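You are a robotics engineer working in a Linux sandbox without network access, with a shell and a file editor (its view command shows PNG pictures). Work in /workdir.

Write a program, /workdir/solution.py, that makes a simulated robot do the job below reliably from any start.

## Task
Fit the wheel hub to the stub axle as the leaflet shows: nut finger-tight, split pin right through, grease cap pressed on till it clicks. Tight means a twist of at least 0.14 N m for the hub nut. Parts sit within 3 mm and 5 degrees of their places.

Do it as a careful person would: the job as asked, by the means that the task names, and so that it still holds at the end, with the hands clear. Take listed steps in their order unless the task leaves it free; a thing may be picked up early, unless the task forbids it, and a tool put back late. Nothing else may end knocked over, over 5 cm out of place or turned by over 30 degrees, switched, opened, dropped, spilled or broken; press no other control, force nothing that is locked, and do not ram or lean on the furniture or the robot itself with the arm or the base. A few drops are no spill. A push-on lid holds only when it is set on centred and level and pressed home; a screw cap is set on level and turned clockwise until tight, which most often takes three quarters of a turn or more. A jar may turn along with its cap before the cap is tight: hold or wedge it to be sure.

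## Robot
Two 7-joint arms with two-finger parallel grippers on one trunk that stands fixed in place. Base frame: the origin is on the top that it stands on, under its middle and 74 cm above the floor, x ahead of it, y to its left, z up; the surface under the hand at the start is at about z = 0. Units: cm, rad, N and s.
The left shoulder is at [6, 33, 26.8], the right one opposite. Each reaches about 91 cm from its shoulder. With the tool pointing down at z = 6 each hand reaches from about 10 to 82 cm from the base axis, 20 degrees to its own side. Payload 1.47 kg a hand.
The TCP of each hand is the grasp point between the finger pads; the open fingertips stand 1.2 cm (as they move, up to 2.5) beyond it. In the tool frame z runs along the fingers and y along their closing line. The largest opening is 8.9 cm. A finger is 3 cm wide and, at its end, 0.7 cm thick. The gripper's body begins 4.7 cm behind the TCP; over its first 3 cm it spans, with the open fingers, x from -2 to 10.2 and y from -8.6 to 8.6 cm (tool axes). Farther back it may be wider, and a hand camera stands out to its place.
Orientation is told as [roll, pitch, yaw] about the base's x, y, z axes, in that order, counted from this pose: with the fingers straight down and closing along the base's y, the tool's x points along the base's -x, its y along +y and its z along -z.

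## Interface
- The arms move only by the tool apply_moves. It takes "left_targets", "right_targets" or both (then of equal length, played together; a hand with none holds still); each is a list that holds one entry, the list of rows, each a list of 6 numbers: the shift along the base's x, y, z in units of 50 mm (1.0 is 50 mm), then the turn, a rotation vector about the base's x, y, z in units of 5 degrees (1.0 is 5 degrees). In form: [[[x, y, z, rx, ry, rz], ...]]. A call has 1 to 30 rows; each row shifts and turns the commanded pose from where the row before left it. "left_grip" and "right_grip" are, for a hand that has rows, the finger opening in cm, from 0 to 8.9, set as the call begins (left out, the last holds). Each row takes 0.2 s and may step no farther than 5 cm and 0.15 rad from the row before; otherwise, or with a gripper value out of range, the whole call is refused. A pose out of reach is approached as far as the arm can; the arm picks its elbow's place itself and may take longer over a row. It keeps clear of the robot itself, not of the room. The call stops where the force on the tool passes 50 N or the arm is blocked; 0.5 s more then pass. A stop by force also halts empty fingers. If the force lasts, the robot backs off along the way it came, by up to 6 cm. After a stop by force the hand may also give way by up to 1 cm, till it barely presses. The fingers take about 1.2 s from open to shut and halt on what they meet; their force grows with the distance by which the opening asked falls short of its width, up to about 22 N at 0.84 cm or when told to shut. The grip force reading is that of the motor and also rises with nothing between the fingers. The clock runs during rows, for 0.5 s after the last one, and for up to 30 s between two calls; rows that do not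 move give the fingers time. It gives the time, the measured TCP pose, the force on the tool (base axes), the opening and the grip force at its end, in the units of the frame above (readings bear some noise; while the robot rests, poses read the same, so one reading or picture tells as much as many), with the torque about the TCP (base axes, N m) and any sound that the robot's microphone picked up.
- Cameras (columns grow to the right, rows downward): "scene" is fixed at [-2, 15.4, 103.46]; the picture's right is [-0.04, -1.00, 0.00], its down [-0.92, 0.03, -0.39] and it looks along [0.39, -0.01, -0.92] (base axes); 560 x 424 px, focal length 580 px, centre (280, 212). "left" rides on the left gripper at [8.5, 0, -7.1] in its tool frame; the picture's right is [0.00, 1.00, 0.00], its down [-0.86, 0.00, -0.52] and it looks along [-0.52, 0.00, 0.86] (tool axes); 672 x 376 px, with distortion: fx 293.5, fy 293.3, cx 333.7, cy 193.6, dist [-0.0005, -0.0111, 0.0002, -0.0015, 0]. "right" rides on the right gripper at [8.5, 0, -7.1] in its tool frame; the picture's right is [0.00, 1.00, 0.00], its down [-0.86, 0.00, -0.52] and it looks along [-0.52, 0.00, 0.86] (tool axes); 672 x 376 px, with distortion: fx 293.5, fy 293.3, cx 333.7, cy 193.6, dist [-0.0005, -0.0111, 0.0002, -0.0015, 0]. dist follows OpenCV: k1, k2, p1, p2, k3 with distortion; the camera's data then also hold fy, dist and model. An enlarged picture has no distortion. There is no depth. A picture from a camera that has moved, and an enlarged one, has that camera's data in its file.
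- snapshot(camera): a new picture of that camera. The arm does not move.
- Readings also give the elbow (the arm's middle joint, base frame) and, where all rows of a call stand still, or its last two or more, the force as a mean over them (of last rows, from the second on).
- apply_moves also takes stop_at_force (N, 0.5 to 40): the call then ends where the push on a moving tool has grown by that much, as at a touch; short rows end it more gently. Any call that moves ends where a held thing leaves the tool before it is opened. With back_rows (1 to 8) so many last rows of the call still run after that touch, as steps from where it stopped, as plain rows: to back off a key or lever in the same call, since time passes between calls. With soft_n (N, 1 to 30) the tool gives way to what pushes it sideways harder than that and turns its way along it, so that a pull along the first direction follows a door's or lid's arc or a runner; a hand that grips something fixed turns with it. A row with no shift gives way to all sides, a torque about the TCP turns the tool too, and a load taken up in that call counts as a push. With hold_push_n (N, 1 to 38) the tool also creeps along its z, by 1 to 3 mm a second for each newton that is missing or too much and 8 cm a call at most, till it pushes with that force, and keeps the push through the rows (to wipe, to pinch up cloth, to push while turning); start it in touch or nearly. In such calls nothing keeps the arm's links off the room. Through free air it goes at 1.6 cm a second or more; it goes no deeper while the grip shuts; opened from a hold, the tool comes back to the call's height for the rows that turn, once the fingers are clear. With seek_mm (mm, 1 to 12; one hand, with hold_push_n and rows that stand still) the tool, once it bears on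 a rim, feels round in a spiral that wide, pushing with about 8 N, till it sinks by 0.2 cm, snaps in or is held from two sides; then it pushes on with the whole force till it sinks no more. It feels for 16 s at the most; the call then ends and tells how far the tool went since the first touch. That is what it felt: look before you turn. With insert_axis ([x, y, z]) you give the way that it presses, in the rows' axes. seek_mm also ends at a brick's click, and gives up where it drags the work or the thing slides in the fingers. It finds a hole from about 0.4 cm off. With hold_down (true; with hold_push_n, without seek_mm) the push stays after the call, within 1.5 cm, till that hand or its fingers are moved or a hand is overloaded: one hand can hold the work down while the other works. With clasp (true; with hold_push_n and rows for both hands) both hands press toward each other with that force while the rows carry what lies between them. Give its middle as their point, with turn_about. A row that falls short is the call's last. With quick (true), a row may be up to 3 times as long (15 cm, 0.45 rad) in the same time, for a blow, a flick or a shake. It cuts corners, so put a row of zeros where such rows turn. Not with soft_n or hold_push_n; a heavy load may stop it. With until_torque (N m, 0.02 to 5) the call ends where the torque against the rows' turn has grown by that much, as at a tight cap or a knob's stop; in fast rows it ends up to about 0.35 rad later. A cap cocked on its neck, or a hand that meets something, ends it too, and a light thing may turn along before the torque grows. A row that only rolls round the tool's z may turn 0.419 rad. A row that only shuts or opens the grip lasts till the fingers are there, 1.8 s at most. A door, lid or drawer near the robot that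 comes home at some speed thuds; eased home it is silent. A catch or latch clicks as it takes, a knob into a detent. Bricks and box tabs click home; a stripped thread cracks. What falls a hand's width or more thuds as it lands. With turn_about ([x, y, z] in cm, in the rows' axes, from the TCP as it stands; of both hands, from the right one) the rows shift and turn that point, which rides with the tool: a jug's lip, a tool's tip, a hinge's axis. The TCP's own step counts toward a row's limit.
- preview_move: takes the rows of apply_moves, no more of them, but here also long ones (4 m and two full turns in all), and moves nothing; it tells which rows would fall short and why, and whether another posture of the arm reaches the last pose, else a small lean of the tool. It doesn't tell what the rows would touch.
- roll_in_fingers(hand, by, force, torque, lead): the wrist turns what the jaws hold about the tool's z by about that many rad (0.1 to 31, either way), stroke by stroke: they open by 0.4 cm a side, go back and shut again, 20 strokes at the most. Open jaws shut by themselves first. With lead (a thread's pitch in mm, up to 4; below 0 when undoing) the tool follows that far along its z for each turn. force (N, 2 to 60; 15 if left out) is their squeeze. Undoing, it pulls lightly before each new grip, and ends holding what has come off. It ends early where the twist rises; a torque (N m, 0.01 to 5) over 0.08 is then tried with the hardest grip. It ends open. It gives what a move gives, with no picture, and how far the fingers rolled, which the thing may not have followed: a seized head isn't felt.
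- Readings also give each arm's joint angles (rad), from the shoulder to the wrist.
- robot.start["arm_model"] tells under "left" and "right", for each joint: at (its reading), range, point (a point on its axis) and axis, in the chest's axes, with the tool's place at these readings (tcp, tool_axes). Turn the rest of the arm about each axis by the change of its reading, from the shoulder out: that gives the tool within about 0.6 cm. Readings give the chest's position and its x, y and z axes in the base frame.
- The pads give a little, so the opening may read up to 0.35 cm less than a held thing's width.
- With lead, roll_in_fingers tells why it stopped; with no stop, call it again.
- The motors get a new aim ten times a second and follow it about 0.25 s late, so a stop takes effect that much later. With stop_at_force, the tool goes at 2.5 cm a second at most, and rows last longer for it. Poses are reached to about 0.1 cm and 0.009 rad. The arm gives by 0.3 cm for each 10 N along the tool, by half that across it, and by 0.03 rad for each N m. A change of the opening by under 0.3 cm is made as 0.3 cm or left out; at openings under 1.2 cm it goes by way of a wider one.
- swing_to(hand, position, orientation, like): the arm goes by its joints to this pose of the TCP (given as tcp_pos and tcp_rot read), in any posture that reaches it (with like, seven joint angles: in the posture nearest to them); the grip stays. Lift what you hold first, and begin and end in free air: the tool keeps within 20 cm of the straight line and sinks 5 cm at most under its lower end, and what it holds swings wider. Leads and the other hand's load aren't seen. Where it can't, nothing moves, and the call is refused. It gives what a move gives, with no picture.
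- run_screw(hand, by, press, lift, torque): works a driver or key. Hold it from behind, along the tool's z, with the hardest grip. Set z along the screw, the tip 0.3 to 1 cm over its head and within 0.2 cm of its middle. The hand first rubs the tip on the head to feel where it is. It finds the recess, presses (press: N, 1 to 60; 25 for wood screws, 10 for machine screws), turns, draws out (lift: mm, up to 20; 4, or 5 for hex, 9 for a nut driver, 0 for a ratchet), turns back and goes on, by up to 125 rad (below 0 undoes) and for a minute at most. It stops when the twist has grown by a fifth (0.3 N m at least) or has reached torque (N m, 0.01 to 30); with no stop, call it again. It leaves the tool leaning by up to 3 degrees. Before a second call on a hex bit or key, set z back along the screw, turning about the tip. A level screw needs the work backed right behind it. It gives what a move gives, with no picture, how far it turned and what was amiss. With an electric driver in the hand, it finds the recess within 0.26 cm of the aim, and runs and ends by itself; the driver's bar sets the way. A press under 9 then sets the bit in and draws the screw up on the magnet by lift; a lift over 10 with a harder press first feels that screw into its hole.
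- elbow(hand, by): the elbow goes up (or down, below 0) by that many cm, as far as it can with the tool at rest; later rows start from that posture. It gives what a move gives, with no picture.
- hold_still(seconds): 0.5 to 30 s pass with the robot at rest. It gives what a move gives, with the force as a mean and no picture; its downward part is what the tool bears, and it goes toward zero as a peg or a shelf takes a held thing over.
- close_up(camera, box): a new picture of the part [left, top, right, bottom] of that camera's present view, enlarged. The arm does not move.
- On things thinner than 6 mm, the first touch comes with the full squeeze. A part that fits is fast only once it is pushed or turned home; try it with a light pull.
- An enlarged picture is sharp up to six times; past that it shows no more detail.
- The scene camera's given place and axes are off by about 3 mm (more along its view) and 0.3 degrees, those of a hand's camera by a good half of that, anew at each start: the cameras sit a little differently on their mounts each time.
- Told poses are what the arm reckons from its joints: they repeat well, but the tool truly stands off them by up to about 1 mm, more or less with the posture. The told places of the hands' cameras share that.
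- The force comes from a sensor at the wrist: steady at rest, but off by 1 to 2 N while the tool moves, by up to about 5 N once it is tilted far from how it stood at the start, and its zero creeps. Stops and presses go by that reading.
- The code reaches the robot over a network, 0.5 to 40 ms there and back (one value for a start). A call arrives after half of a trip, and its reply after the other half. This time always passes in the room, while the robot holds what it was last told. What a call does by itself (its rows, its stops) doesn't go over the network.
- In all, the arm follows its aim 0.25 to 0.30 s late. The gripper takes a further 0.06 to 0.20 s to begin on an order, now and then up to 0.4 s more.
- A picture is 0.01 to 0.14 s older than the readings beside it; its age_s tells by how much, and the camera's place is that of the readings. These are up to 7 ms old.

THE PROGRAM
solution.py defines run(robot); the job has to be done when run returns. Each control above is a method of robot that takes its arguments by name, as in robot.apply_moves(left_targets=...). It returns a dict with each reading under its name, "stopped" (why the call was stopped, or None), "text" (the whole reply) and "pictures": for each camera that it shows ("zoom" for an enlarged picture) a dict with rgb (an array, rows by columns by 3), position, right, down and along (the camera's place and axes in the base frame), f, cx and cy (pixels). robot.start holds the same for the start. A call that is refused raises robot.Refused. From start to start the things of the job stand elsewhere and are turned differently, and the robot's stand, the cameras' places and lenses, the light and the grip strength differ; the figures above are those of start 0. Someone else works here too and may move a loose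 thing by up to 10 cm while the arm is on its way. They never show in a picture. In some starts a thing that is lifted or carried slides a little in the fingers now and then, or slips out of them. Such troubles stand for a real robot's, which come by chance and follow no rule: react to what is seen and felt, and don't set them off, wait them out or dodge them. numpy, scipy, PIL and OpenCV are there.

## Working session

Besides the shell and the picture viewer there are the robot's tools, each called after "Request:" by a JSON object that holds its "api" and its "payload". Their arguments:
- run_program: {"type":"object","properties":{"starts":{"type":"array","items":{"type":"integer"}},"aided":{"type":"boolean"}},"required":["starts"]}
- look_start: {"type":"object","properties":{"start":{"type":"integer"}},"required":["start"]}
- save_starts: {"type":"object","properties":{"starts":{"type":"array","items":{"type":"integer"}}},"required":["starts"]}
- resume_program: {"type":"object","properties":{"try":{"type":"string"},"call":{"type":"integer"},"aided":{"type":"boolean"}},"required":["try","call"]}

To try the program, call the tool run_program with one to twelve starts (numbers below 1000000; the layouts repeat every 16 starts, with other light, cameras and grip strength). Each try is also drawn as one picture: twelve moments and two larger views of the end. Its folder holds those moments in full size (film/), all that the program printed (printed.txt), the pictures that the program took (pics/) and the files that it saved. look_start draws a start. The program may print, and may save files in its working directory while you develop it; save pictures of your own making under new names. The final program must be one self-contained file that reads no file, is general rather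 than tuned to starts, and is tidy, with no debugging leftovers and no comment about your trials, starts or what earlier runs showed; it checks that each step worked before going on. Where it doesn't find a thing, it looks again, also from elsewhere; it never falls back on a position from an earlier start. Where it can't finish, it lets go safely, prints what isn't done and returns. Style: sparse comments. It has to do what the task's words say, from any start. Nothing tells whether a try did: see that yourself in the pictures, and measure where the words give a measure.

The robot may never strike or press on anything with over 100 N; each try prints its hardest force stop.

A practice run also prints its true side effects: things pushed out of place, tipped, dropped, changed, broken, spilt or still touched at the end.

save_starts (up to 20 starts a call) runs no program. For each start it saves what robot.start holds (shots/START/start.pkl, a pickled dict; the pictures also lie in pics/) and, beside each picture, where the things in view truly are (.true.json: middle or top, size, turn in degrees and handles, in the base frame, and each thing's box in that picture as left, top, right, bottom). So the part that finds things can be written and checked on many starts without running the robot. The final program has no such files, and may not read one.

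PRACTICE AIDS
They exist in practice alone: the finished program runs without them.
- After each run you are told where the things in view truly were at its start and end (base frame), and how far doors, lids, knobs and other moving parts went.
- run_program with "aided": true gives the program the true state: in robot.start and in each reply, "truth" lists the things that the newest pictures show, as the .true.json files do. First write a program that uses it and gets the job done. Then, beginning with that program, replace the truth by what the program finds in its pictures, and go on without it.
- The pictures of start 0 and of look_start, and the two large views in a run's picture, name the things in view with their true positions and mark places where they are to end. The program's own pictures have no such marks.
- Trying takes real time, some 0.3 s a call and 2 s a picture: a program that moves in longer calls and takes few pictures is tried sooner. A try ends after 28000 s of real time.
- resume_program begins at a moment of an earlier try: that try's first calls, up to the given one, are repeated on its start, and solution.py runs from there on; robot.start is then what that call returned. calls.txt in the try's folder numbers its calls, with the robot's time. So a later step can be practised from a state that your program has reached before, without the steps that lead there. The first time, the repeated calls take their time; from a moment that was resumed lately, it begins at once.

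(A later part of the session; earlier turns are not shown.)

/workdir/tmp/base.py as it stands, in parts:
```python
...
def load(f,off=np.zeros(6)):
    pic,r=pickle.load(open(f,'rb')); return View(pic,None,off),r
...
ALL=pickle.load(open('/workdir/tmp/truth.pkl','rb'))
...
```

```bash
cd /workdir && python3 - <<'E'
exec(open('tmp/base.py').read())
print(type(ALL), list(ALL)[:20]); k=list(ALL)[7]; print({n:(t['centre'],t['yaw']) for n,t in ALL[k].items()})
f=sorted(glob.glob('/workdir/runs/02[34]_*/survey.pkl')); print(len(f)); S=pickle.load(open(f[0],'rb')); print(S.keys())
E
ls tmp/*.py; grep -n "no room" -B6 runs/029_start39/log.txt | cut -c1-200 | head -30; grep calibrate runs/029_start39/log.txt | cut -c1-100
```

```text
<class 'list'> [{'brown grease seal': {'name': 'brown grease seal', 'centre': [30.3, 34.1, 0.4], 'size': [5.6, 5.6, 0.7], 'yaw': -131.0, 'tilt': 0, 'foot_top_z': [0.0, 0.7], 'box': [146, 12, 199, 67]}, 'large taper bearing': {'name': 'large taper bearing', 'centre': [57.2, 23.4, 0.8], 'size': [4.9, 4.9, 1.5], 'yaw': 108.0, 'tilt': 0, 'foot_top_z': [0.0, 1.5], 'box': [136, 212, 169, 240]}, 'black bearing spacer': {'name': 'black bearing spacer', 'centre': [37.2, 23.3, 1.1], 'size': [3.4, 3.4, 2.3], 'yaw': 34.0, 'tilt': 0, 'foot_top_z': [0.0, 2.3], 'box': [79, 86, 120, 119]}, 'wheel hub': {'name': 'wheel hub', 'centre': [47.9, 13.7, 2.7], 'size': [11.6, 11.6, 5.4], 'yaw': 133.0, 'tilt': 0, 'foot_top_z': [0.0, 5.4], 'box': [1, 143, 102, 225]}, 'small taper bearing': {'name': 'small taper bearing', 'centre': [46.4, 41.8, 0.7], 'size': [4.1, 4.1, 1.4], 'yaw': -117.0, 'tilt': 0, 'foot_top_z': [0.0, 1.4], 'box': [241, 154, 269, 181]}, 'thrust washer': {'name': 'thrust washer', 'centre': [30.2, -6.7, 1.5], 'size': [3.6, 3.6, 0.5], 'yaw': -117.0, 'tilt': 0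, 'foot_top_z': [1.3, 1.8]}, 'slotted nut lock': {'name': 'slotted nut lock', 'centre': [18.1, 12.1, 0.9], 'size': [3.3, 3.3, 1.7], 'yaw': 91.0, 'tilt': 0, 'foot_top_z': [0.0, 1.7]}, 'split pin': {'name': 'split pin', 'centre': [27.4, -12.2, 1.5], 'size': [4.1, 1.0, 0.3], 'yaw': -117.0, 'tilt': 0, 'foot_top_z': [1.3, 1.6]}, 'orange centring ring': {'name': 'orange centring ring', 'centre': [12.4, 19.0, 0.5], 'size': [5.9, 5.9, 1.0], 'yaw': -136.0, 'tilt': 0, 'foot_top_z': [0.0, 1.0]}, 'hub nut': {'name': 'hub nut', 'centre': [12.6, 6.0, 0.5], 'size': [2.4, 2.8, 1.0], 'yaw': -91.0, 'tilt': 0, 'foot_top_z': [0.0, 1.0]}, 'grease cap': {'name': 'grease cap', 'centre': [26.4, 5.5, 1.9], 'size': [5.6, 5.6, 3.9], 'yaw': -73.0, 'tilt': 0, 'foot_top_z': [0.0, 3.9]}, 'leaflet': {'name': 'leaflet', 'centre': [60.0, -0.7, 13.3], 'size': [42.0, 19.3, 26.5], 'yaw': -140.0, 'tilt': 0, 'foot_top_z': [0.0, 26.5], 'box': [-23, 164, 158, 397]}, 'ribbed parts rest': {'name': 'ribbed parts rest', 'centre': [28.7, -9.6, 0.7], 'size': [9.6, 4.4, 1.3], 'yaw': -117.0, 'tilt': 0, 'foot_top_z': [0.0, 1.3]}}, {'brown grease seal': {'name': 'brown grease seal', 'centre': [10.9, -18.9, 0.4], 'size': [5.6, 5.6, 0.7], 'yaw': 91.0, 'tilt': 0, 'foot_top_z': [0.0, 0.7]}, 'large taper bearing': {'name': 'large taper bearing', 'centre': [25.4, 5.6, 0.8], 'size': [4.9, 4.9, 1.5], 'yaw': 139.0, 'tilt': 0, 'foot_top_z': [0.0, 1.5]}, 'black bearing spacer': {'name': 'black bearing spacer', 'centre': [26.6, -24.0, 1.1], 'size': [3.4, 3.4, 2.3], 'yaw': -148.0, 'tilt': 0, 'foot_top_z': [0.0, 2.3]}, 'wheel hub': {'name': 'wheel hub', 'centre': [28.7, -8.5, 2.7], 'size': [11.6, 11.6, 5.4], 'yaw': -29.0, 'tilt': 0, 'foot_top_z': [0.0, 5.4]}, 'small taper bearing': {'name': 'small taper bearing', 'centre': [19.7, -29.3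, 0.7], 'size': [4.1, 4.1, 1.4], 'yaw': 65.0, 'tilt': 0, 'foot_top_z': [0.0, 1.4]}, 'thrust washer': {'name': 'thrust washer', 'centre': [55.1, -36.0, 1.5], 'size': [3.6, 3.6, 0.5], 'yaw': -13.0, 'tilt': 0, 'foot_top_z': [1.3, 1.8], 'box': [91, 146, 120, 169]}, 'slotted nut lock': {'name': 'slotted nut lock', 'centre': [45.3, -50.9, 0.9], 'size': [3.3, 3.3, 1.7], 'yaw': 125.0, 'tilt': 0, 'foot_top_z': [0.0, 1.7], 'box': [-21, 76, -7, 102]}, 'split pin': {'name': 'split pin', 'centre': [61.2, -37.4, 1.5], 'size': [4.1, 1.0, 0.3], 'yaw': -13.0, 'tilt': 0, 'foot_top_z': [1.3, 1.6], 'box': [109, 182, 117, 204]}, 'orange centring ring': {'name': 'orange centring ring', 'centre': [39.3, -38.3, 0.5], 'size': [5.9, 5.9, 1.0], 'yaw': -68.0, 'tilt': 0, 'foot_top_z': [0.0, 1.0], 'box': [14, 8, 73, 64]}, 'hub nut': {'name': 'hub nut', 'centre': [35.3, -49.0, 0.5], 'size': [2.4, 2.8, 1.0], 'yaw': 42.0, 'tilt': 0, 'foot_top_z': [0.0, 1.0]}, 'grease cap': {'name': 'grease cap', 'centre': [42.5, -13.0, 1.9], 'size': [5.6, 5.6, 3.9], 'yaw': -44.0, 'tilt': 0, 'foot_top_z': [0.0, 3.9], 'box': [226, 38, 275, 87]}, 'leaflet': {'name': 'leaflet', 'centre': [56.7, -4.3, 13.3], 'size': [42.0, 19.3, 26.5], 'yaw': -43.0, 'tilt': 0, 'foot_top_z': [0.0, 26.5], 'box': [197, -10, 627, 397]}}, {'brown grease seal': {'name': 'brown grease seal', 'centre': [28.4, 16.0, 0.4], 'size': [5.6, 5.6, 0.7], 'yaw': 12.0, 'tilt': 0, 'foot_top_z': [0.0, 0.7], 'box': [439, -10, 483, 24]}, 'large taper bearing': {'name': 'large taper bearing', 'centre': [17.5, -20.6, 0.8], 'size': [4.9, 4.9, 1.5], 'yaw': -170.0, 'tilt': 0, 'foot_top_z': [0.0, 1.5]}, 'black bearing spacer': {'name': 'black bearing spacer', 'centre': [21.1, -13.2, 1.1], 'size': [3.4, 3.4, 2.3], 'yaw': -130.0, 'tilt': 0, 'foot_top_z': [0.0, 2.3]}, 'wheel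 hub': {'name': 'wheel hub', 'centre': [42.2, -8.3, 2.7], 'size': [11.6, 11.6, 5.4], 'yaw': 63.0, 'tilt': 0, 'foot_top_z': [0.0, 5.4], 'box': [243, 66, 322, 149]}, 'small taper bearing': {'name': 'small taper bearing', 'centre': [24.1, 6.3, 0.7], 'size': [4.1, 4.1, 1.4], 'yaw': -98.0, 'tilt': 0, 'foot_top_z': [0.0, 1.4]}, 'thrust washer': {'name': 'thrust washer', 'centre': [31.2, -54.2, 1.5], 'size': [3.6, 3.6, 0.5], 'yaw': -120.0, 'tilt': 0, 'foot_top_z': [1.3, 1.8]}, 'slotted nut lock': {'name': 'slotted nut lock', 'centre': [42.2, -44.5, 0.9], 'size': [3.3, 3.3, 1.7], 'yaw': 127.0, 'tilt': 0, 'foot_top_z': [0.0, 1.7], 'box': [39, 94, 66, 116]}, 'split pin': {'name': 'split pin', 'centre': [28.1, -59.5, 1.5], 'size': [4.1, 1.0, 0.3], 'yaw': -120.0, 'tilt': 0, 'foot_top_z': [1.3, 1.6]}, 'orange centring ring': {'name': 'orange centring ring', 'centre': [45.5, -52.2, 0.5], 'size': [5.9, 5.9, 1.0], 'yaw': -73.0, 'tilt': 0, 'foot_top_z': [0.0, 1.0], 'box': [-6, 107, 39, 145]}, 'hub nut': {'name': 'hub nut', 'centre': [21.3, -29.2, 0.5], 'size': [2.4, 2.8, 1.0], 'yaw': 98.0, 'tilt': 0, 'foot_top_z': [0.0, 1.0]}, 'grease cap': {'name': 'grease cap', 'centre': [34.0, -44.3, 1.9], 'size': [5.6, 5.6, 3.9], 'yaw': 136.0, 'tilt': 0, 'foot_top_z': [0.0, 3.9], 'box': [-11, 25, 52, 71]}, 'ribbed parts rest': {'name': 'ribbed parts rest', 'centre': [29.5, -57.0, 0.7], 'size': [9.6, 4.4, 1.3], 'yaw': -120.0, 'tilt': 0, 'foot_top_z': [0.0, 1.3]}, 'leaflet': {'name': 'leaflet', 'centre': [62.6, -29.1, 13.3], 'size': [42.0, 19.3, 26.5], 'yaw': -94.0, 'tilt': 0, 'foot_top_z': [0.0, 26.5], 'box': [-23, 160, 296, 374]}}, {'brown grease seal': {'name': 'brown grease seal', 'centre': [14.5, 24.8, 0.4], 'size': [5.6, 5.6, 0.7], 'yaw': -71.0, 'tilt': 0, 'foot_top_z': [0.0, 0.7]}, 'large taper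 bearing': {'name': 'large taper bearing', 'centre': [37.4, 47.8, 0.8], 'size': [4.9, 4.9, 1.5], 'yaw': 4.0, 'tilt': 0, 'foot_top_z': [0.0, 1.5], 'box': [292, 32, 332, 77]}, 'black bearing spacer': {'name': 'black bearing spacer', 'centre': [30.0, 44.7, 1.1], 'size': [3.4, 3.4, 2.3], 'yaw': 105.0, 'tilt': 0, 'foot_top_z': [0.0, 2.3], 'box': [266, -10, 294, -3]}, 'wheel hub': {'name': 'wheel hub', 'centre': [29.5, 33.2, 2.7], 'size': [11.6, 11.6, 5.4], 'yaw': -29.0, 'tilt': 0, 'foot_top_z': [0.0, 5.4], 'box': [97, -10, 219, 37]}, 'small taper bearing': {'name': 'small taper bearing', 'centre': [19.7, 61.1, 0.7], 'size': [4.1, 4.1, 1.4], 'yaw': -19.0, 'tilt': 0, 'foot_top_z': [0.0, 1.4]}, 'thrust washer': {'name': 'thrust washer', 'centre': [22.0, 3.4, 1.5], 'size': [3.6, 3.6, 0.5], 'yaw': -118.0, 'tilt': 0, 'foot_top_z': [1.3, 1.8]}, 'slotted nut lock': {'name': 'slotted nut lock', 'centre': [11.5, -4.0, 0.9], 'size': [3.3, 3.3, 1.7], 'yaw': -28.0, 'tilt': 0, 'foot_top_z': [0.0, 1.7]}, 'orange centring ring': {'name': 'orange centring ring', 'centre': [25.1, -12.9, 0.5], 'size': [5.9, 5.9, 1.0], 'yaw': 69.0, 'tilt': 0, 'foot_top_z': [0.0, 1.0]}, 'hub nut': {'name': 'hub nut', 'centre': [4.7, 17.2, 0.5], 'size': [2.4, 2.8, 1.0], 'yaw': -38.0, 'tilt': 0, 'foot_top_z': [0.0, 1.0]}, 'grease cap': {'name': 'grease cap', 'centre': [20.3, 13.5, 1.9], 'size': [5.6, 5.6, 3.9], 'yaw': -40.0, 'tilt': 0, 'foot_top_z': [0.0, 3.9]}, 'leaflet': {'name': 'leaflet', 'centre': [52.9, 17.7, 13.3], 'size': [42.0, 19.3, 26.5], 'yaw': -100.0, 'tilt': 0, 'foot_top_z': [0.0, 26.5], 'box': [-21, 86, 258, 398]}, 'ribbed parts rest': {'name': 'ribbed parts rest', 'centre': [20.4, 0.5, 0.7], 'size': [9.6, 4.4, 1.3], 'yaw': -118.0, 'tilt': 0, 'foot_top_z': [0.0, 1.3]}, 'split pin': {'name': 'split pin',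 'centre': [19.0, -2.0, 1.5], 'size': [4.1, 1.0, 0.3], 'yaw': -118.0, 'tilt': 0, 'foot_top_z': [1.3, 1.6]}}, {'brown grease seal': {'name': 'brown grease seal', 'centre': [21.5, -21.1, 0.4], 'size': [5.6, 5.6, 0.7], 'yaw': -90.0, 'tilt': 0, 'foot_top_z': [0.0, 0.7]}, 'large taper bearing': {'name': 'large taper bearing', 'centre': [18.7, -1.3, 0.8], 'size': [4.9, 4.9, 1.5], 'yaw': -144.0, 'tilt': 0, 'foot_top_z': [0.0, 1.5]}, 'black bearing spacer': {'name': 'black bearing spacer', 'centre': [17.5, -10.9, 1.1], 'size': [3.4, 3.4, 2.3], 'yaw': -33.0, 'tilt': 0, 'foot_top_z': [0.0, 2.3]}, 'wheel hub': {'name': 'wheel hub', 'centre': [33.2, -4.7, 2.7], 'size': [11.6, 11.6, 5.4], 'yaw': 96.0, 'tilt': 0, 'foot_top_z': [0.0, 5.4], 'box': [261, -10, 363, 30]}, 'small taper bearing': {'name': 'small taper bearing', 'centre': [14.2, 13.0, 0.7], 'size': [4.1, 4.1, 1.4], 'yaw': 156.0, 'tilt': 0, 'foot_top_z': [0.0, 1.4]}, 'thrust washer': {'name': 'thrust washer', 'centre': [58.4, -31.8, 1.5], 'size': [3.6, 3.6, 0.5], 'yaw': -52.0, 'tilt': 0, 'foot_top_z': [1.3, 1.8], 'box': [125, 166, 151, 188]}, 'slotted nut lock': {'name': 'slotted nut lock', 'centre': [42.3, -43.3, 0.9], 'size': [3.3, 3.3, 1.7], 'yaw': 137.0, 'tilt': 0, 'foot_top_z': [0.0, 1.7], 'box': [-5, 48, 31, 78]}, 'split pin': {'name': 'split pin', 'centre': [62.2, -36.7, 1.5], 'size': [4.1, 1.0, 0.3], 'yaw': -52.0, 'tilt': 0, 'foot_top_z': [1.3, 1.6], 'box': [107, 191, 124, 207]}, 'orange centring ring': {'name': 'orange centring ring', 'centre': [74.3, -28.6, 0.5], 'size': [5.9, 5.9, 1.0], 'yaw': 37.0, 'tilt': 0, 'foot_top_z': [0.0, 1.0], 'box': [171, 238, 200, 260]}, 'hub nut': {'name': 'hub nut', 'centre': [42.0, -36.3, 0.5], 'size': [2.4, 2.8, 1.0], 'yaw': -85.0, 'tilt': 0, 'foot_top_z': [0.0, 1.0], 'box': [50, 46,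 78, 71]}, 'grease cap': {'name': 'grease cap', 'centre': [33.7, -28.4, 1.9], 'size': [5.6, 5.6, 3.9], 'yaw': -53.0, 'tilt': 0, 'foot_top_z': [0.0, 3.9], 'box': [70, -9, 128, 8]}, 'leaflet': {'name': 'leaflet', 'centre': [58.0, 4.6, 13.3], 'size': [42.0, 19.3, 26.5], 'yaw': -50.0, 'tilt': 0, 'foot_top_z': [0.0, 26.5], 'box': [241, 10, 680, 398]}, 'ribbed parts rest': {'name': 'ribbed parts rest', 'centre': [60.4, -34.4, 0.7], 'size': [9.6, 4.4, 1.3], 'yaw': -52.0, 'tilt': 0, 'foot_top_z': [0.0, 1.3], 'box': [130, 180, 183, 225]}}, {'brown grease seal': {'name': 'brown grease seal', 'centre': [26.1, 48.0, 0.4], 'size': [5.6, 5.6, 0.7], 'yaw': 19.0, 'tilt': 0, 'foot_top_z': [0.0, 0.7]}, 'large taper bearing': {'name': 'large taper bearing', 'centre': [44.4, 38.7, 0.8], 'size': [4.9, 4.9, 1.5], 'yaw': 136.0, 'tilt': 0, 'foot_top_z': [0.0, 1.5], 'box': [266, 79, 299, 114]}, 'black bearing spacer': {'name': 'black bearing spacer', 'centre': [26.3, 36.0, 1.1], 'size': [3.4, 3.4, 2.3], 'yaw': -104.0, 'tilt': 0, 'foot_top_z': [0.0, 2.3]}, 'wheel hub': {'name': 'wheel hub', 'centre': [49.8, 24.4, 2.7], 'size': [11.6, 11.6, 5.4], 'yaw': 132.0, 'tilt': 0, 'foot_top_z': [0.0, 5.4], 'box': [140, 97, 228, 178]}, 'small taper bearing': {'name': 'small taper bearing', 'centre': [60.0, 33.7, 0.7], 'size': [4.1, 4.1, 1.4], 'yaw': 122.0, 'tilt': 0, 'foot_top_z': [0.0, 1.4], 'box': [249, 180, 272, 201]}, 'thrust washer': {'name': 'thrust washer', 'centre': [13.9, 8.5, 1.5], 'size': [3.6, 3.6, 0.5], 'yaw': -114.0, 'tilt': 0, 'foot_top_z': [1.3, 1.8]}, 'split pin': {'name': 'split pin', 'centre': [11.4, 2.9, 1.5], 'size': [4.1, 1.0, 0.3], 'yaw': -114.0, 'tilt': 0, 'foot_top_z': [1.3, 1.6]}, 'orange centring ring': {'name': 'orange centring ring', 'centre': [40.1, 8.9, 0.5], 'size': [5.9, 5.9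, 1.0], 'yaw': 174.0, 'tilt': 0, 'foot_top_z': [0.0, 1.0], 'box': [40, 42, 92, 90]}, 'hub nut': {'name': 'hub nut', 'centre': [37.2, 27.0, 0.5], 'size': [2.4, 2.8, 1.0], 'yaw': -26.0, 'tilt': 0, 'foot_top_z': [0.0, 1.0], 'box': [178, 30, 201, 53]}, 'grease cap': {'name': 'grease cap', 'centre': [24.3, 13.6, 1.9], 'size': [5.6, 5.6, 3.9], 'yaw': -123.0, 'tilt': 0, 'foot_top_z': [0.0, 3.9]}, 'leaflet': {'name': 'leaflet', 'centre': [54.7, -0.2, 13.3], 'size': [42.0, 19.3, 26.5], 'yaw': -132.0, 'tilt': 0, 'foot_top_z': [0.0, 26.5], 'box': [-20, 54, 196, 390]}, 'slotted nut lock': {'name': 'slotted nut lock', 'centre': [12.4, 16.3, 0.9], 'size': [3.3, 3.3, 1.7], 'yaw': 165.0, 'tilt': 0, 'foot_top_z': [0.0, 1.7]}, 'ribbed parts rest': {'name': 'ribbed parts rest', 'centre': [12.6, 5.5, 0.7], 'size': [9.6, 4.4, 1.3], 'yaw': -114.0, 'tilt': 0, 'foot_top_z': [0.0, 1.3]}}, {'brown grease seal': {'name': 'brown grease seal', 'centre': [17.1, -1.2, 0.4], 'size': [5.6, 5.6, 0.7], 'yaw': 71.0, 'tilt': 0, 'foot_top_z': [0.0, 0.7]}, 'large taper bearing': {'name': 'large taper bearing', 'centre': [44.1, -20.9, 0.8], 'size': [4.9, 4.9, 1.5], 'yaw': -22.0, 'tilt': 0, 'foot_top_z': [0.0, 1.5], 'box': [135, 115, 175, 150]}, 'black bearing spacer': {'name': 'black bearing spacer', 'centre': [25.9, -20.8, 1.1], 'size': [3.4, 3.4, 2.3], 'yaw': 67.0, 'tilt': 0, 'foot_top_z': [0.0, 2.3]}, 'wheel hub': {'name': 'wheel hub', 'centre': [30.1, -6.7, 2.7], 'size': [11.6, 11.6, 5.4], 'yaw': -142.0, 'tilt': 0, 'foot_top_z': [0.0, 5.4], 'box': [172, -10, 294, 72]}, 'small taper bearing': {'name': 'small taper bearing', 'centre': [37.8, 0.9, 0.7], 'size': [4.1, 4.1, 1.4], 'yaw': 130.0, 'tilt': 0, 'foot_top_z': [0.0, 1.4], 'box': [297, 68, 329, 102]}, 'thrust washer': {'name': 'thrust washer', 'centre':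 [64.8, -20.6, 1.5], 'size': [3.6, 3.6, 0.5], 'yaw': -39.0, 'tilt': 0, 'foot_top_z': [1.3, 1.8]}, 'slotted nut lock': {'name': 'slotted nut lock', 'centre': [35.4, -38.2, 0.9], 'size': [3.3, 3.3, 1.7], 'yaw': 5.0, 'tilt': 0, 'foot_top_z': [0.0, 1.7], 'box': [-21, 51, 14, 82]}, 'split pin': {'name': 'split pin', 'centre': [69.6, -24.6, 1.5], 'size': [4.1, 1.0, 0.3], 'yaw': -39.0, 'tilt': 0, 'foot_top_z': [1.3, 1.6]}, 'orange centring ring': {'name': 'orange centring ring', 'centre': [58.0, -26.3, 0.5], 'size': [5.9, 5.9, 1.0], 'yaw': -162.0, 'tilt': 0, 'foot_top_z': [0.0, 1.0], 'box': [127, 199, 170, 233]}, 'hub nut': {'name': 'hub nut', 'centre': [36.7, -25.7, 0.5], 'size': [2.4, 2.8, 1.0], 'yaw': -160.0, 'tilt': 0, 'foot_top_z': [0.0, 1.0], 'box': [84, 63, 112, 88]}, 'grease cap': {'name': 'grease cap', 'centre': [48.8, -13.5, 1.9], 'size': [5.6, 5.6, 3.9], 'yaw': -60.0, 'tilt': 0, 'foot_top_z': [0.0, 3.9], 'box': [190, 144, 237, 189]}, 'leaflet': {'name': 'leaflet', 'centre': [54.7, 10.0, 13.3], 'size': [42.0, 19.3, 26.5], 'yaw': -50.0, 'tilt': 0, 'foot_top_z': [0.0, 26.5], 'box': [239, 48, 683, 398]}, 'ribbed parts rest': {'name': 'ribbed parts rest', 'centre': [67.4, -22.7, 0.7], 'size': [9.6, 4.4, 1.3], 'yaw': -39.0, 'tilt': 0, 'foot_to< truncated 6983 characters >el hub': {'name': 'wheel hub', 'centre': [21.5, 1.5, 2.7], 'size': [11.6, 11.6, 5.4], 'yaw': 74.0, 'tilt': 0, 'foot_top_z': [0.0, 5.4], 'box': [328, -10, 418, 49]}, 'small taper bearing': {'name': 'small taper bearing', 'centre': [21.1, 19.9, 0.7], 'size': [4.1, 4.1, 1.4], 'yaw': -66.0, 'tilt': 0, 'foot_top_z': [0.0, 1.4], 'box': [490, -9, 522, 16]}, 'thrust washer': {'name': 'thrust washer', 'centre': [53.2, -28.7, 1.5], 'size': [3.6, 3.6, 0.5], 'yaw': -75.0, 'tilt': 0, 'foot_top_z': [1.3, 1.8], 'box': [190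, 191, 211, 207]}, 'slotted nut lock': {'name': 'slotted nut lock', 'centre': [23.4, -34.4, 0.9], 'size': [3.3, 3.3, 1.7], 'yaw': 36.0, 'tilt': 0, 'foot_top_z': [0.0, 1.7], 'box': [102, 4, 130, 30]}, 'split pin': {'name': 'split pin', 'centre': [54.7, -34.7, 1.5], 'size': [4.1, 1.0, 0.3], 'yaw': -75.0, 'tilt': 0, 'foot_top_z': [1.3, 1.6], 'box': [162, 203, 182, 210]}, 'orange centring ring': {'name': 'orange centring ring', 'centre': [48.6, -48.4, 0.5], 'size': [5.9, 5.9, 1.0], 'yaw': 129.0, 'tilt': 0, 'foot_top_z': [0.0, 1.0], 'box': [73, 160, 110, 190]}, 'hub nut': {'name': 'hub nut', 'centre': [34.9, -21.6, 0.5], 'size': [2.4, 2.8, 1.0], 'yaw': 110.0, 'tilt': 0, 'foot_top_z': [0.0, 1.0], 'box': [211, 90, 231, 109]}, 'grease cap': {'name': 'grease cap', 'centre': [44.9, -19.7, 1.9], 'size': [5.6, 5.6, 3.9], 'yaw': 90.0, 'tilt': 0, 'foot_top_z': [0.0, 3.9], 'box': [224, 142, 260, 177]}, 'leaflet': {'name': 'leaflet', 'centre': [52.8, 0.4, 13.3], 'size': [42.0, 19.3, 26.5], 'yaw': -43.0, 'tilt': 0, 'foot_top_z': [0.0, 26.5], 'box': [249, 74, 564, 393]}, 'ribbed parts rest': {'name': 'ribbed parts rest', 'centre': [54.0, -31.9, 0.7], 'size': [9.6, 4.4, 1.3], 'yaw': -75.0, 'tilt': 0, 'foot_top_z': [0.0, 1.3], 'box': [158, 184, 216, 215]}}, {'brown grease seal': {'name': 'brown grease seal', 'centre': [38.0, -34.2, 0.4], 'size': [5.6, 5.6, 0.7], 'yaw': -36.0, 'tilt': 0, 'foot_top_z': [0.0, 0.7], 'box': [47, -7, 99, 45]}, 'large taper bearing': {'name': 'large taper bearing', 'centre': [31.3, 14.5, 0.8], 'size': [4.9, 4.9, 1.5], 'yaw': 39.0, 'tilt': 0, 'foot_top_z': [0.0, 1.5]}, 'black bearing spacer': {'name': 'black bearing spacer', 'centre': [18.0, -24.8, 1.1], 'size': [3.4, 3.4, 2.3], 'yaw': -19.0, 'tilt': 0, 'foot_top_z': [0.0, 2.3]}, 'wheel hub': {'name': 'wheel hub',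 'centre': [32.1, -4.1, 2.7], 'size': [11.6, 11.6, 5.4], 'yaw': -68.0, 'tilt': 0, 'foot_top_z': [0.0, 5.4], 'box': [267, -10, 353, 17]}, 'small taper bearing': {'name': 'small taper bearing', 'centre': [16.5, 18.8, 0.7], 'size': [4.1, 4.1, 1.4], 'yaw': 46.0, 'tilt': 0, 'foot_top_z': [0.0, 1.4]}, 'thrust washer': {'name': 'thrust washer', 'centre': [54.5, -36.6, 1.5], 'size': [3.6, 3.6, 0.5], 'yaw': -25.0, 'tilt': 0, 'foot_top_z': [1.3, 1.8], 'box': [86, 134, 114, 157]}, 'slotted nut lock': {'name': 'slotted nut lock', 'centre': [49.2, -9.7, 0.9], 'size': [3.3, 3.3, 1.7], 'yaw': -99.0, 'tilt': 0, 'foot_top_z': [0.0, 1.7], 'box': [265, 96, 289, 120]}, 'split pin': {'name': 'split pin', 'centre': [60.1, -39.2, 1.5], 'size': [4.1, 1.0, 0.3], 'yaw': -25.0, 'tilt': 0, 'foot_top_z': [1.3, 1.6], 'box': [95, 168, 101, 188]}, 'orange centring ring': {'name': 'orange centring ring', 'centre': [42.1, -49.8, 0.5], 'size': [5.9, 5.9, 1.0], 'yaw': -176.0, 'tilt': 0, 'foot_top_z': [0.0, 1.0], 'box': [-21, 37, 4, 82]}, 'hub nut': {'name': 'hub nut', 'centre': [29.4, -31.0, 0.5], 'size': [2.4, 2.8, 1.0], 'yaw': -9.0, 'tilt': 0, 'foot_top_z': [0.0, 1.0]}, 'grease cap': {'name': 'grease cap', 'centre': [45.4, -29.3, 1.9], 'size': [5.6, 5.6, 3.9], 'yaw': 14.0, 'tilt': 0, 'foot_top_z': [0.0, 3.9], 'box': [98, 59, 154, 105]}, 'ribbed parts rest': {'name': 'ribbed parts rest', 'centre': [57.5, -38.0, 0.7], 'size': [9.6, 4.4, 1.3], 'yaw': -25.0, 'tilt': 0, 'foot_top_z': [0.0, 1.3], 'box': [85, 128, 123, 191]}, 'leaflet': {'name': 'leaflet', 'centre': [61.9, 1.9, 13.3], 'size': [42.0, 19.3, 26.5], 'yaw': -42.0, 'tilt': 0, 'foot_top_z': [0.0, 26.5], 'box': [236, 34, 634, 398]}}, {'brown grease seal': {'name': 'brown grease seal', 'centre': [14.7, -6.4, 0.4], 'size': [5.6, 5.6, 0.7], 'yaw': -11.0,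 'tilt': 0, 'foot_top_z': [0.0, 0.7]}, 'large taper bearing': {'name': 'large taper bearing', 'centre': [42.5, 7.7, 0.8], 'size': [4.9, 4.9, 1.5], 'yaw': -37.0, 'tilt': 0, 'foot_top_z': [0.0, 1.5], 'box': [412, 103, 449, 138]}, 'black bearing spacer': {'name': 'black bearing spacer', 'centre': [19.4, -17.9, 1.1], 'size': [3.4, 3.4, 2.3], 'yaw': -1.0, 'tilt': 0, 'foot_top_z': [0.0, 2.3]}, 'wheel hub': {'name': 'wheel hub', 'centre': [40.9, -11.0, 2.7], 'size': [11.6, 11.6, 5.4], 'yaw': -163.0, 'tilt': 0, 'foot_top_z': [0.0, 5.4], 'box': [248, 65, 338, 157]}, 'small taper bearing': {'name': 'small taper bearing', 'centre': [6.8, -20.9, 0.7], 'size': [4.1, 4.1, 1.4], 'yaw': 69.0, 'tilt': 0, 'foot_top_z': [0.0, 1.4]}, 'thrust washer': {'name': 'thrust washer', 'centre': [42.6, -48.3, 1.5], 'size': [3.6, 3.6, 0.5], 'yaw': -98.0, 'tilt': 0, 'foot_top_z': [1.3, 1.8], 'box': [8, 111, 39, 138]}, 'slotted nut lock': {'name': 'slotted nut lock', 'centre': [29.6, -57.7, 0.9], 'size': [3.3, 3.3, 1.7], 'yaw': -114.0, 'tilt': 0, 'foot_top_z': [0.0, 1.7]}, 'split pin': {'name': 'split pin', 'centre': [41.8, -54.4, 1.5], 'size': [4.1, 1.0, 0.3], 'yaw': -98.0, 'tilt': 0, 'foot_top_z': [1.3, 1.6], 'box': [-22, 118, -5, 123]}, 'orange centring ring': {'name': 'orange centring ring', 'centre': [21.1, -28.2, 0.5], 'size': [5.9, 5.9, 1.0], 'yaw': -53.0, 'tilt': 0, 'foot_top_z': [0.0, 1.0]}, 'hub nut': {'name': 'hub nut', 'centre': [31.1, -37.7, 0.5], 'size': [2.4, 2.8, 1.0], 'yaw': 123.0, 'tilt': 0, 'foot_top_z': [0.0, 1.0], 'box': [54, 16, 81, 41]}, 'grease cap': {'name': 'grease cap', 'centre': [42.0, -37.8, 1.9], 'size': [5.6, 5.6, 3.9], 'yaw': 174.0, 'tilt': 0, 'foot_top_z': [0.0, 3.9], 'box': [66, 97, 125, 143]}, 'ribbed parts rest': {'name': 'ribbed parts rest', 'centre': [42.2, -51.5, 0.7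], 'size': [9.6, 4.4, 1.3], 'yaw': -98.0, 'tilt': 0, 'foot_top_z': [0.0, 1.3], 'box': [-22, 99, 49, 140]}, 'leaflet': {'name': 'leaflet', 'centre': [63.1, -29.9, 13.3], 'size': [42.0, 19.3, 26.5], 'yaw': -81.0, 'tilt': 0, 'foot_top_z': [0.0, 26.5], 'box': [-23, 171, 323, 398]}}, {'brown grease seal': {'name': 'brown grease seal', 'centre': [14.7, -14.1, 0.4], 'size': [5.6, 5.6, 0.7], 'yaw': -85.0, 'tilt': 0, 'foot_top_z': [0.0, 0.7]}, 'large taper bearing': {'name': 'large taper bearing', 'centre': [23.7, -24.7, 0.8], 'size': [4.9, 4.9, 1.5], 'yaw': 64.0, 'tilt': 0, 'foot_top_z': [0.0, 1.5], 'box': [113, 0, 151, 39]}, 'black bearing spacer': {'name': 'black bearing spacer', 'centre': [17.2, 12.5, 1.1], 'size': [3.4, 3.4, 2.3], 'yaw': -51.0, 'tilt': 0, 'foot_top_z': [0.0, 2.3]}, 'wheel hub': {'name': 'wheel hub', 'centre': [23.0, 2.7, 2.7], 'size': [11.6, 11.6, 5.4], 'yaw': 59.0, 'tilt': 0, 'foot_top_z': [0.0, 5.4], 'box': [282, -10, 371, 61]}, 'small taper bearing': {'name': 'small taper bearing', 'centre': [8.2, 4.2, 0.7], 'size': [4.1, 4.1, 1.4], 'yaw': 36.0, 'tilt': 0, 'foot_top_z': [0.0, 1.4]}, 'thrust washer': {'name': 'thrust washer', 'centre': [46.6, -32.1, 1.5], 'size': [3.6, 3.6, 0.5], 'yaw': -72.0, 'tilt': 0, 'foot_top_z': [1.3, 1.8], 'box': [120, 159, 143, 178]}, 'slotted nut lock': {'name': 'slotted nut lock', 'centre': [29.4, -19.8, 0.9], 'size': [3.3, 3.3, 1.7], 'yaw': 3.0, 'tilt': 0, 'foot_top_z': [0.0, 1.7], 'box': [165, 51, 190, 75]}, 'split pin': {'name': 'split pin', 'centre': [48.5, -38.0, 1.5], 'size': [4.1, 1.0, 0.3], 'yaw': -72.0, 'tilt': 0, 'foot_top_z': [1.3, 1.6], 'box': [93, 175, 113, 183]}, 'orange centring ring': {'name': 'orange centring ring', 'centre': [62.2, -28.0, 0.5], 'size': [5.9, 5.9, 1.0], 'yaw': 29.0, 'tilt': 0, 'foot_top_z': [0.0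, 1.0], 'box': [165, 221, 196, 247]}, 'hub nut': {'name': 'hub nut', 'centre': [35.1, -22.6, 0.5], 'size': [2.4, 2.8, 1.0], 'yaw': -109.0, 'tilt': 0, 'foot_top_z': [0.0, 1.0], 'box': [160, 93, 179, 110]}, 'grease cap': {'name': 'grease cap', 'centre': [44.9, -12.7, 1.9], 'size': [5.6, 5.6, 3.9], 'yaw': 86.0, 'tilt': 0, 'foot_top_z': [0.0, 3.9], 'box': [222, 142, 257, 178]}, 'ribbed parts rest': {'name': 'ribbed parts rest', 'centre': [47.6, -35.3, 0.7], 'size': [9.6, 4.4, 1.3], 'yaw': -72.0, 'tilt': 0, 'foot_top_z': [0.0, 1.3], 'box': [88, 152, 151, 189]}, 'leaflet': {'name': 'leaflet', 'centre': [56.9, 4.1, 13.3], 'size': [42.0, 19.3, 26.5], 'yaw': -55.0, 'tilt': 0, 'foot_top_z': [0.0, 26.5], 'box': [225, 114, 522, 398]}}, {'brown grease seal': {'name': 'brown grease seal', 'centre': [21.5, 26.3, 0.4], 'size': [5.6, 5.6, 0.7], 'yaw': -40.0, 'tilt': 0, 'foot_top_z': [0.0, 0.7]}, 'large taper bearing': {'name': 'large taper bearing', 'centre': [67.8, 35.9, 0.8], 'size': [4.9, 4.9, 1.5], 'yaw': 151.0, 'tilt': 0, 'foot_top_z': [0.0, 1.5], 'box': [232, 245, 260, 269]}, 'black bearing spacer': {'name': 'black bearing spacer', 'centre': [45.2, 34.3, 1.1], 'size': [3.4, 3.4, 2.3], 'yaw': -121.0, 'tilt': 0, 'foot_top_z': [0.0, 2.3], 'box': [191, 122, 223, 152]}, 'wheel hub': {'name': 'wheel hub', 'centre': [53.0, 27.3, 2.7], 'size': [11.6, 11.6, 5.4], 'yaw': 133.0, 'tilt': 0, 'foot_top_z': [0.0, 5.4], 'box': [119, 154, 209, 232]}, 'small taper bearing': {'name': 'small taper bearing', 'centre': [25.9, 46.1, 0.7], 'size': [4.1, 4.1, 1.4], 'yaw': 32.0, 'tilt': 0, 'foot_top_z': [0.0, 1.4]}, 'thrust washer': {'name': 'thrust washer', 'centre': [20.2, 12.2, 1.5], 'size': [3.6, 3.6, 0.5], 'yaw': -139.0, 'tilt': 0, 'foot_top_z': [1.3, 1.8]}, 'slotted nut lock': {'name': 'slotted nut lock',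 'centre': [39.4, 14.4, 0.9], 'size': [3.3, 3.3, 1.7], 'yaw': -54.0, 'tilt': 0, 'foot_top_z': [0.0, 1.7], 'box': [32, 85, 61, 107]}, 'orange centring ring': {'name': 'orange centring ring', 'centre': [19.5, -19.7, 0.5], 'size': [5.9, 5.9, 1.0], 'yaw': 62.0, 'tilt': 0, 'foot_top_z': [0.0, 1.0]}, 'grease cap': {'name': 'grease cap', 'centre': [32.8, 8.3, 1.9], 'size': [5.6, 5.6, 3.9], 'yaw': -87.0, 'tilt': 0, 'foot_top_z': [0.0, 3.9], 'box': [-19, 17, 0, 50]}, 'leaflet': {'name': 'leaflet', 'centre': [55.0, 3.1, 13.3], 'size': [42.0, 19.3, 26.5], 'yaw': -133.0, 'tilt': 0, 'foot_top_z': [0.0, 26.5], 'box': [-22, 110, 178, 397]}, 'ribbed parts rest': {'name': 'ribbed parts rest', 'centre': [17.7, 10.0, 0.7], 'size': [9.6, 4.4, 1.3], 'yaw': -139.0, 'tilt': 0, 'foot_top_z': [0.0, 1.3]}, 'hub nut': {'name': 'hub nut', 'centre': [10.4, 12.7, 0.5], 'size': [2.4, 2.8, 1.0], 'yaw': 129.0, 'tilt': 0, 'foot_top_z': [0.0, 1.0]}}, {'brown grease seal': {'name': 'brown grease seal', 'centre': [23.4, -19.8, 0.4], 'size': [5.6, 5.6, 0.7], 'yaw': 163.0, 'tilt': 0, 'foot_top_z': [0.0, 0.7]}, 'large taper bearing': {'name': 'large taper bearing', 'centre': [31.5, -1.8, 0.8], 'size': [4.9, 4.9, 1.5], 'yaw': 69.0, 'tilt': 0, 'foot_top_z': [0.0, 1.5], 'box': [303, 5, 338, 45]}, 'black bearing spacer': {'name': 'black bearing spacer', 'centre': [3.4, 13.4, 1.1], 'size': [3.4, 3.4, 2.3], 'yaw': -46.0, 'tilt': 0, 'foot_top_z': [0.0, 2.3]}, 'wheel hub': {'name': 'wheel hub', 'centre': [20.8, 4.6, 2.7], 'size': [11.6, 11.6, 5.4], 'yaw': -60.0, 'tilt': 0, 'foot_top_z': [0.0, 5.4]}, 'small taper bearing': {'name': 'small taper bearing', 'centre': [32.3, -24.9, 0.7], 'size': [4.1, 4.1, 1.4], 'yaw': -74.0, 'tilt': 0, 'foot_top_z': [0.0, 1.4], 'box': [136, 16, 168, 49]}, 'thrust washer': {'name': 'thrust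 washer', 'centre': [53.9, -25.0, 1.5], 'size': [3.6, 3.6, 0.5], 'yaw': -59.0, 'tilt': 0, 'foot_top_z': [1.3, 1.8], 'box': [177, 165, 200, 184]}, 'slotted nut lock': {'name': 'slotted nut lock', 'centre': [43.5, -31.4, 0.9], 'size': [3.3, 3.3, 1.7], 'yaw': 25.0, 'tilt': 0, 'foot_top_z': [0.0, 1.7], 'box': [122, 102, 147, 124]}, 'split pin': {'name': 'split pin', 'centre': [57.1, -30.3, 1.5], 'size': [4.1, 1.0, 0.3], 'yaw': -59.0, 'tilt': 0, 'foot_top_z': [1.3, 1.6], 'box': [155, 184, 172, 196]}, 'orange centring ring': {'name': 'orange centring ring', 'centre': [68.6, -36.8, 0.5], 'size': [5.9, 5.9, 1.0], 'yaw': -178.0, 'tilt': 0, 'foot_top_z': [0.0, 1.0], 'box': [134, 223, 167, 249]}, 'hub nut': {'name': 'hub nut', 'centre': [42.4, -24.8, 0.5], 'size': [2.4, 2.8, 1.0], 'yaw': 58.0, 'tilt': 0, 'foot_top_z': [0.0, 1.0], 'box': [164, 97, 184, 115]}, 'grease cap': {'name': 'grease cap', 'centre': [46.3, -14.5, 1.9], 'size': [5.6, 5.6, 3.9], 'yaw': 61.0, 'tilt': 0, 'foot_top_z': [0.0, 3.9], 'box': [223, 112, 262, 151]}, 'leaflet': {'name': 'leaflet', 'centre': [51.9, 4.3, 13.3], 'size': [42.0, 19.3, 26.5], 'yaw': -51.0, 'tilt': 0, 'foot_top_z': [0.0, 26.5], 'box': [235, 23, 623, 373]}, 'ribbed parts rest': {'name': 'ribbed parts rest', 'centre': [55.6, -27.9, 0.7], 'size': [9.6, 4.4, 1.3], 'yaw': -59.0, 'tilt': 0, 'foot_top_z': [0.0, 1.3], 'box': [145, 177, 211, 227]}}]
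tmp/base.py
tmp/ed.py
tmp/k1.py
tmp/k2.py
tmp/k3.py
tmp/k4.py
tmp/m1.py
tmp/m2.py
tmp/m3.py
tmp/p1.py
tmp/p2.py
tmp/p3.py
tmp/sim.py
tmp/t1.py
tmp/t10.py
tmp/t11.py
tmp/t12.py
tmp/t13.py
tmp/t2.py
tmp/t20.py
tmp/t21.py
tmp/t22.py
tmp/t23.py
tmp/t24.py
tmp/t3.py
tmp/t4.py
tmp/t5.py
tmp/t6.py
tmp/t7.py
tmp/t8.py
tmp/t9.py
93- 474.8 measure_hold -> <hold [ 0.84 -0.    2.83] pitch 7.0 yaw 19.4> #296 A0.49[ 36.83 -15.56  13.89]t0 B0.57[ 36.82 -15.55  13.86]t0 o3.27 g27.7 was [ 0.85 -0.    2.82] TRUE [36.8, -15.5, 14.7] z[
94- 476.5    #299 apply_moves [36.33, -14.58, 13.79] F [0.3, 0.0, 0.3] ['stopped in row 11 (left hand): touch']
95- 479.5 lower -> None foot [ 0.07 -0.02 11.02] p[ 36.33 -14.58  13.79] F[0.3 0.  0.3] Mz-0.01 o3.27 g27.9
96- 482.0 axle_in -> [ 36.79 -15.64   0.06] from [ 36.77 -15.62   0.06]
97- 482.0 on_axle -> <nut lock [ 36.84 -15.64  11.06] 15.6 q0.61> True #302 A0.61[ 36.84 -15.64  11.06]t0 B0.41[ 36.8  -15.67  11.34]t11 TRUE [36.8, -15.6, 11.9] z[11.0, 12.7] yaw 135.0 tilt 0
98- 482.0 fit -> None ======== nut lock #302
99: 482.0 TROUBLE in plan_grasp : there is no room to take the split pin p[ 36.28 -14.51  18.99] F[ 0.6  0.  -0.5] Mz-0.02 o4.17 g0.1
100- 482.0 put_back -> None #302
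101: 482.0 TROUBLE in plan_grasp : there is no room to take the split pin p[ 36.28 -14.51  18.99] F[ 0.6  0.  -0.5] Mz-0.02 o4.17 g0.1
102- 482.0 put_back -> None #302
103: 482.0 TROUBLE in plan_grasp : there is no room to take the split pin p[ 36.28 -14.51  18.99] F[ 0.6  0.  -0.5] Mz-0.02 o4.17 g0.1
104- 482.0 put_back -> None #302
105: 482.0 TROUBLE in plan_grasp : there is no room to take the split pin p[ 36.28 -14.51  18.99] F[ 0.6  0.  -0.5] Mz-0.02 o4.17 g0.1
106- 482.0 put_back -> None #302
107: 482.0 TROUBLE in plan_grasp : there is no room to take the split pin p[ 36.28 -14.51  18.99] F[ 0.6  0.  -0.5] Mz-0.02 o4.17 g0.1
108- 482.0 put_back -> None #302
109: 482.0 TROUBLE in plan_grasp : there is no room to take the split pin p[ 36.28 -14.51  18.99] F[ 0.6  0.  -0.5] Mz-0.02 o4.17 g0.1
  47.7 calibrate -> None right [ 36.75 -15.56  -0.01] 135.0 [-0.1   0.04  0.08  0.31 -0.24 -0.07]
 454.4 calibrate -> None left [ 36.77 -15.62   0.06] 135.0 [ 0.06 -0.13 -0.23 -0.08 -0.06 -0.06]Traceback (most recent call last):
  File "<stdin>", line 2, in <module>
TypeError: list indices must be integers or slices, not dict
```

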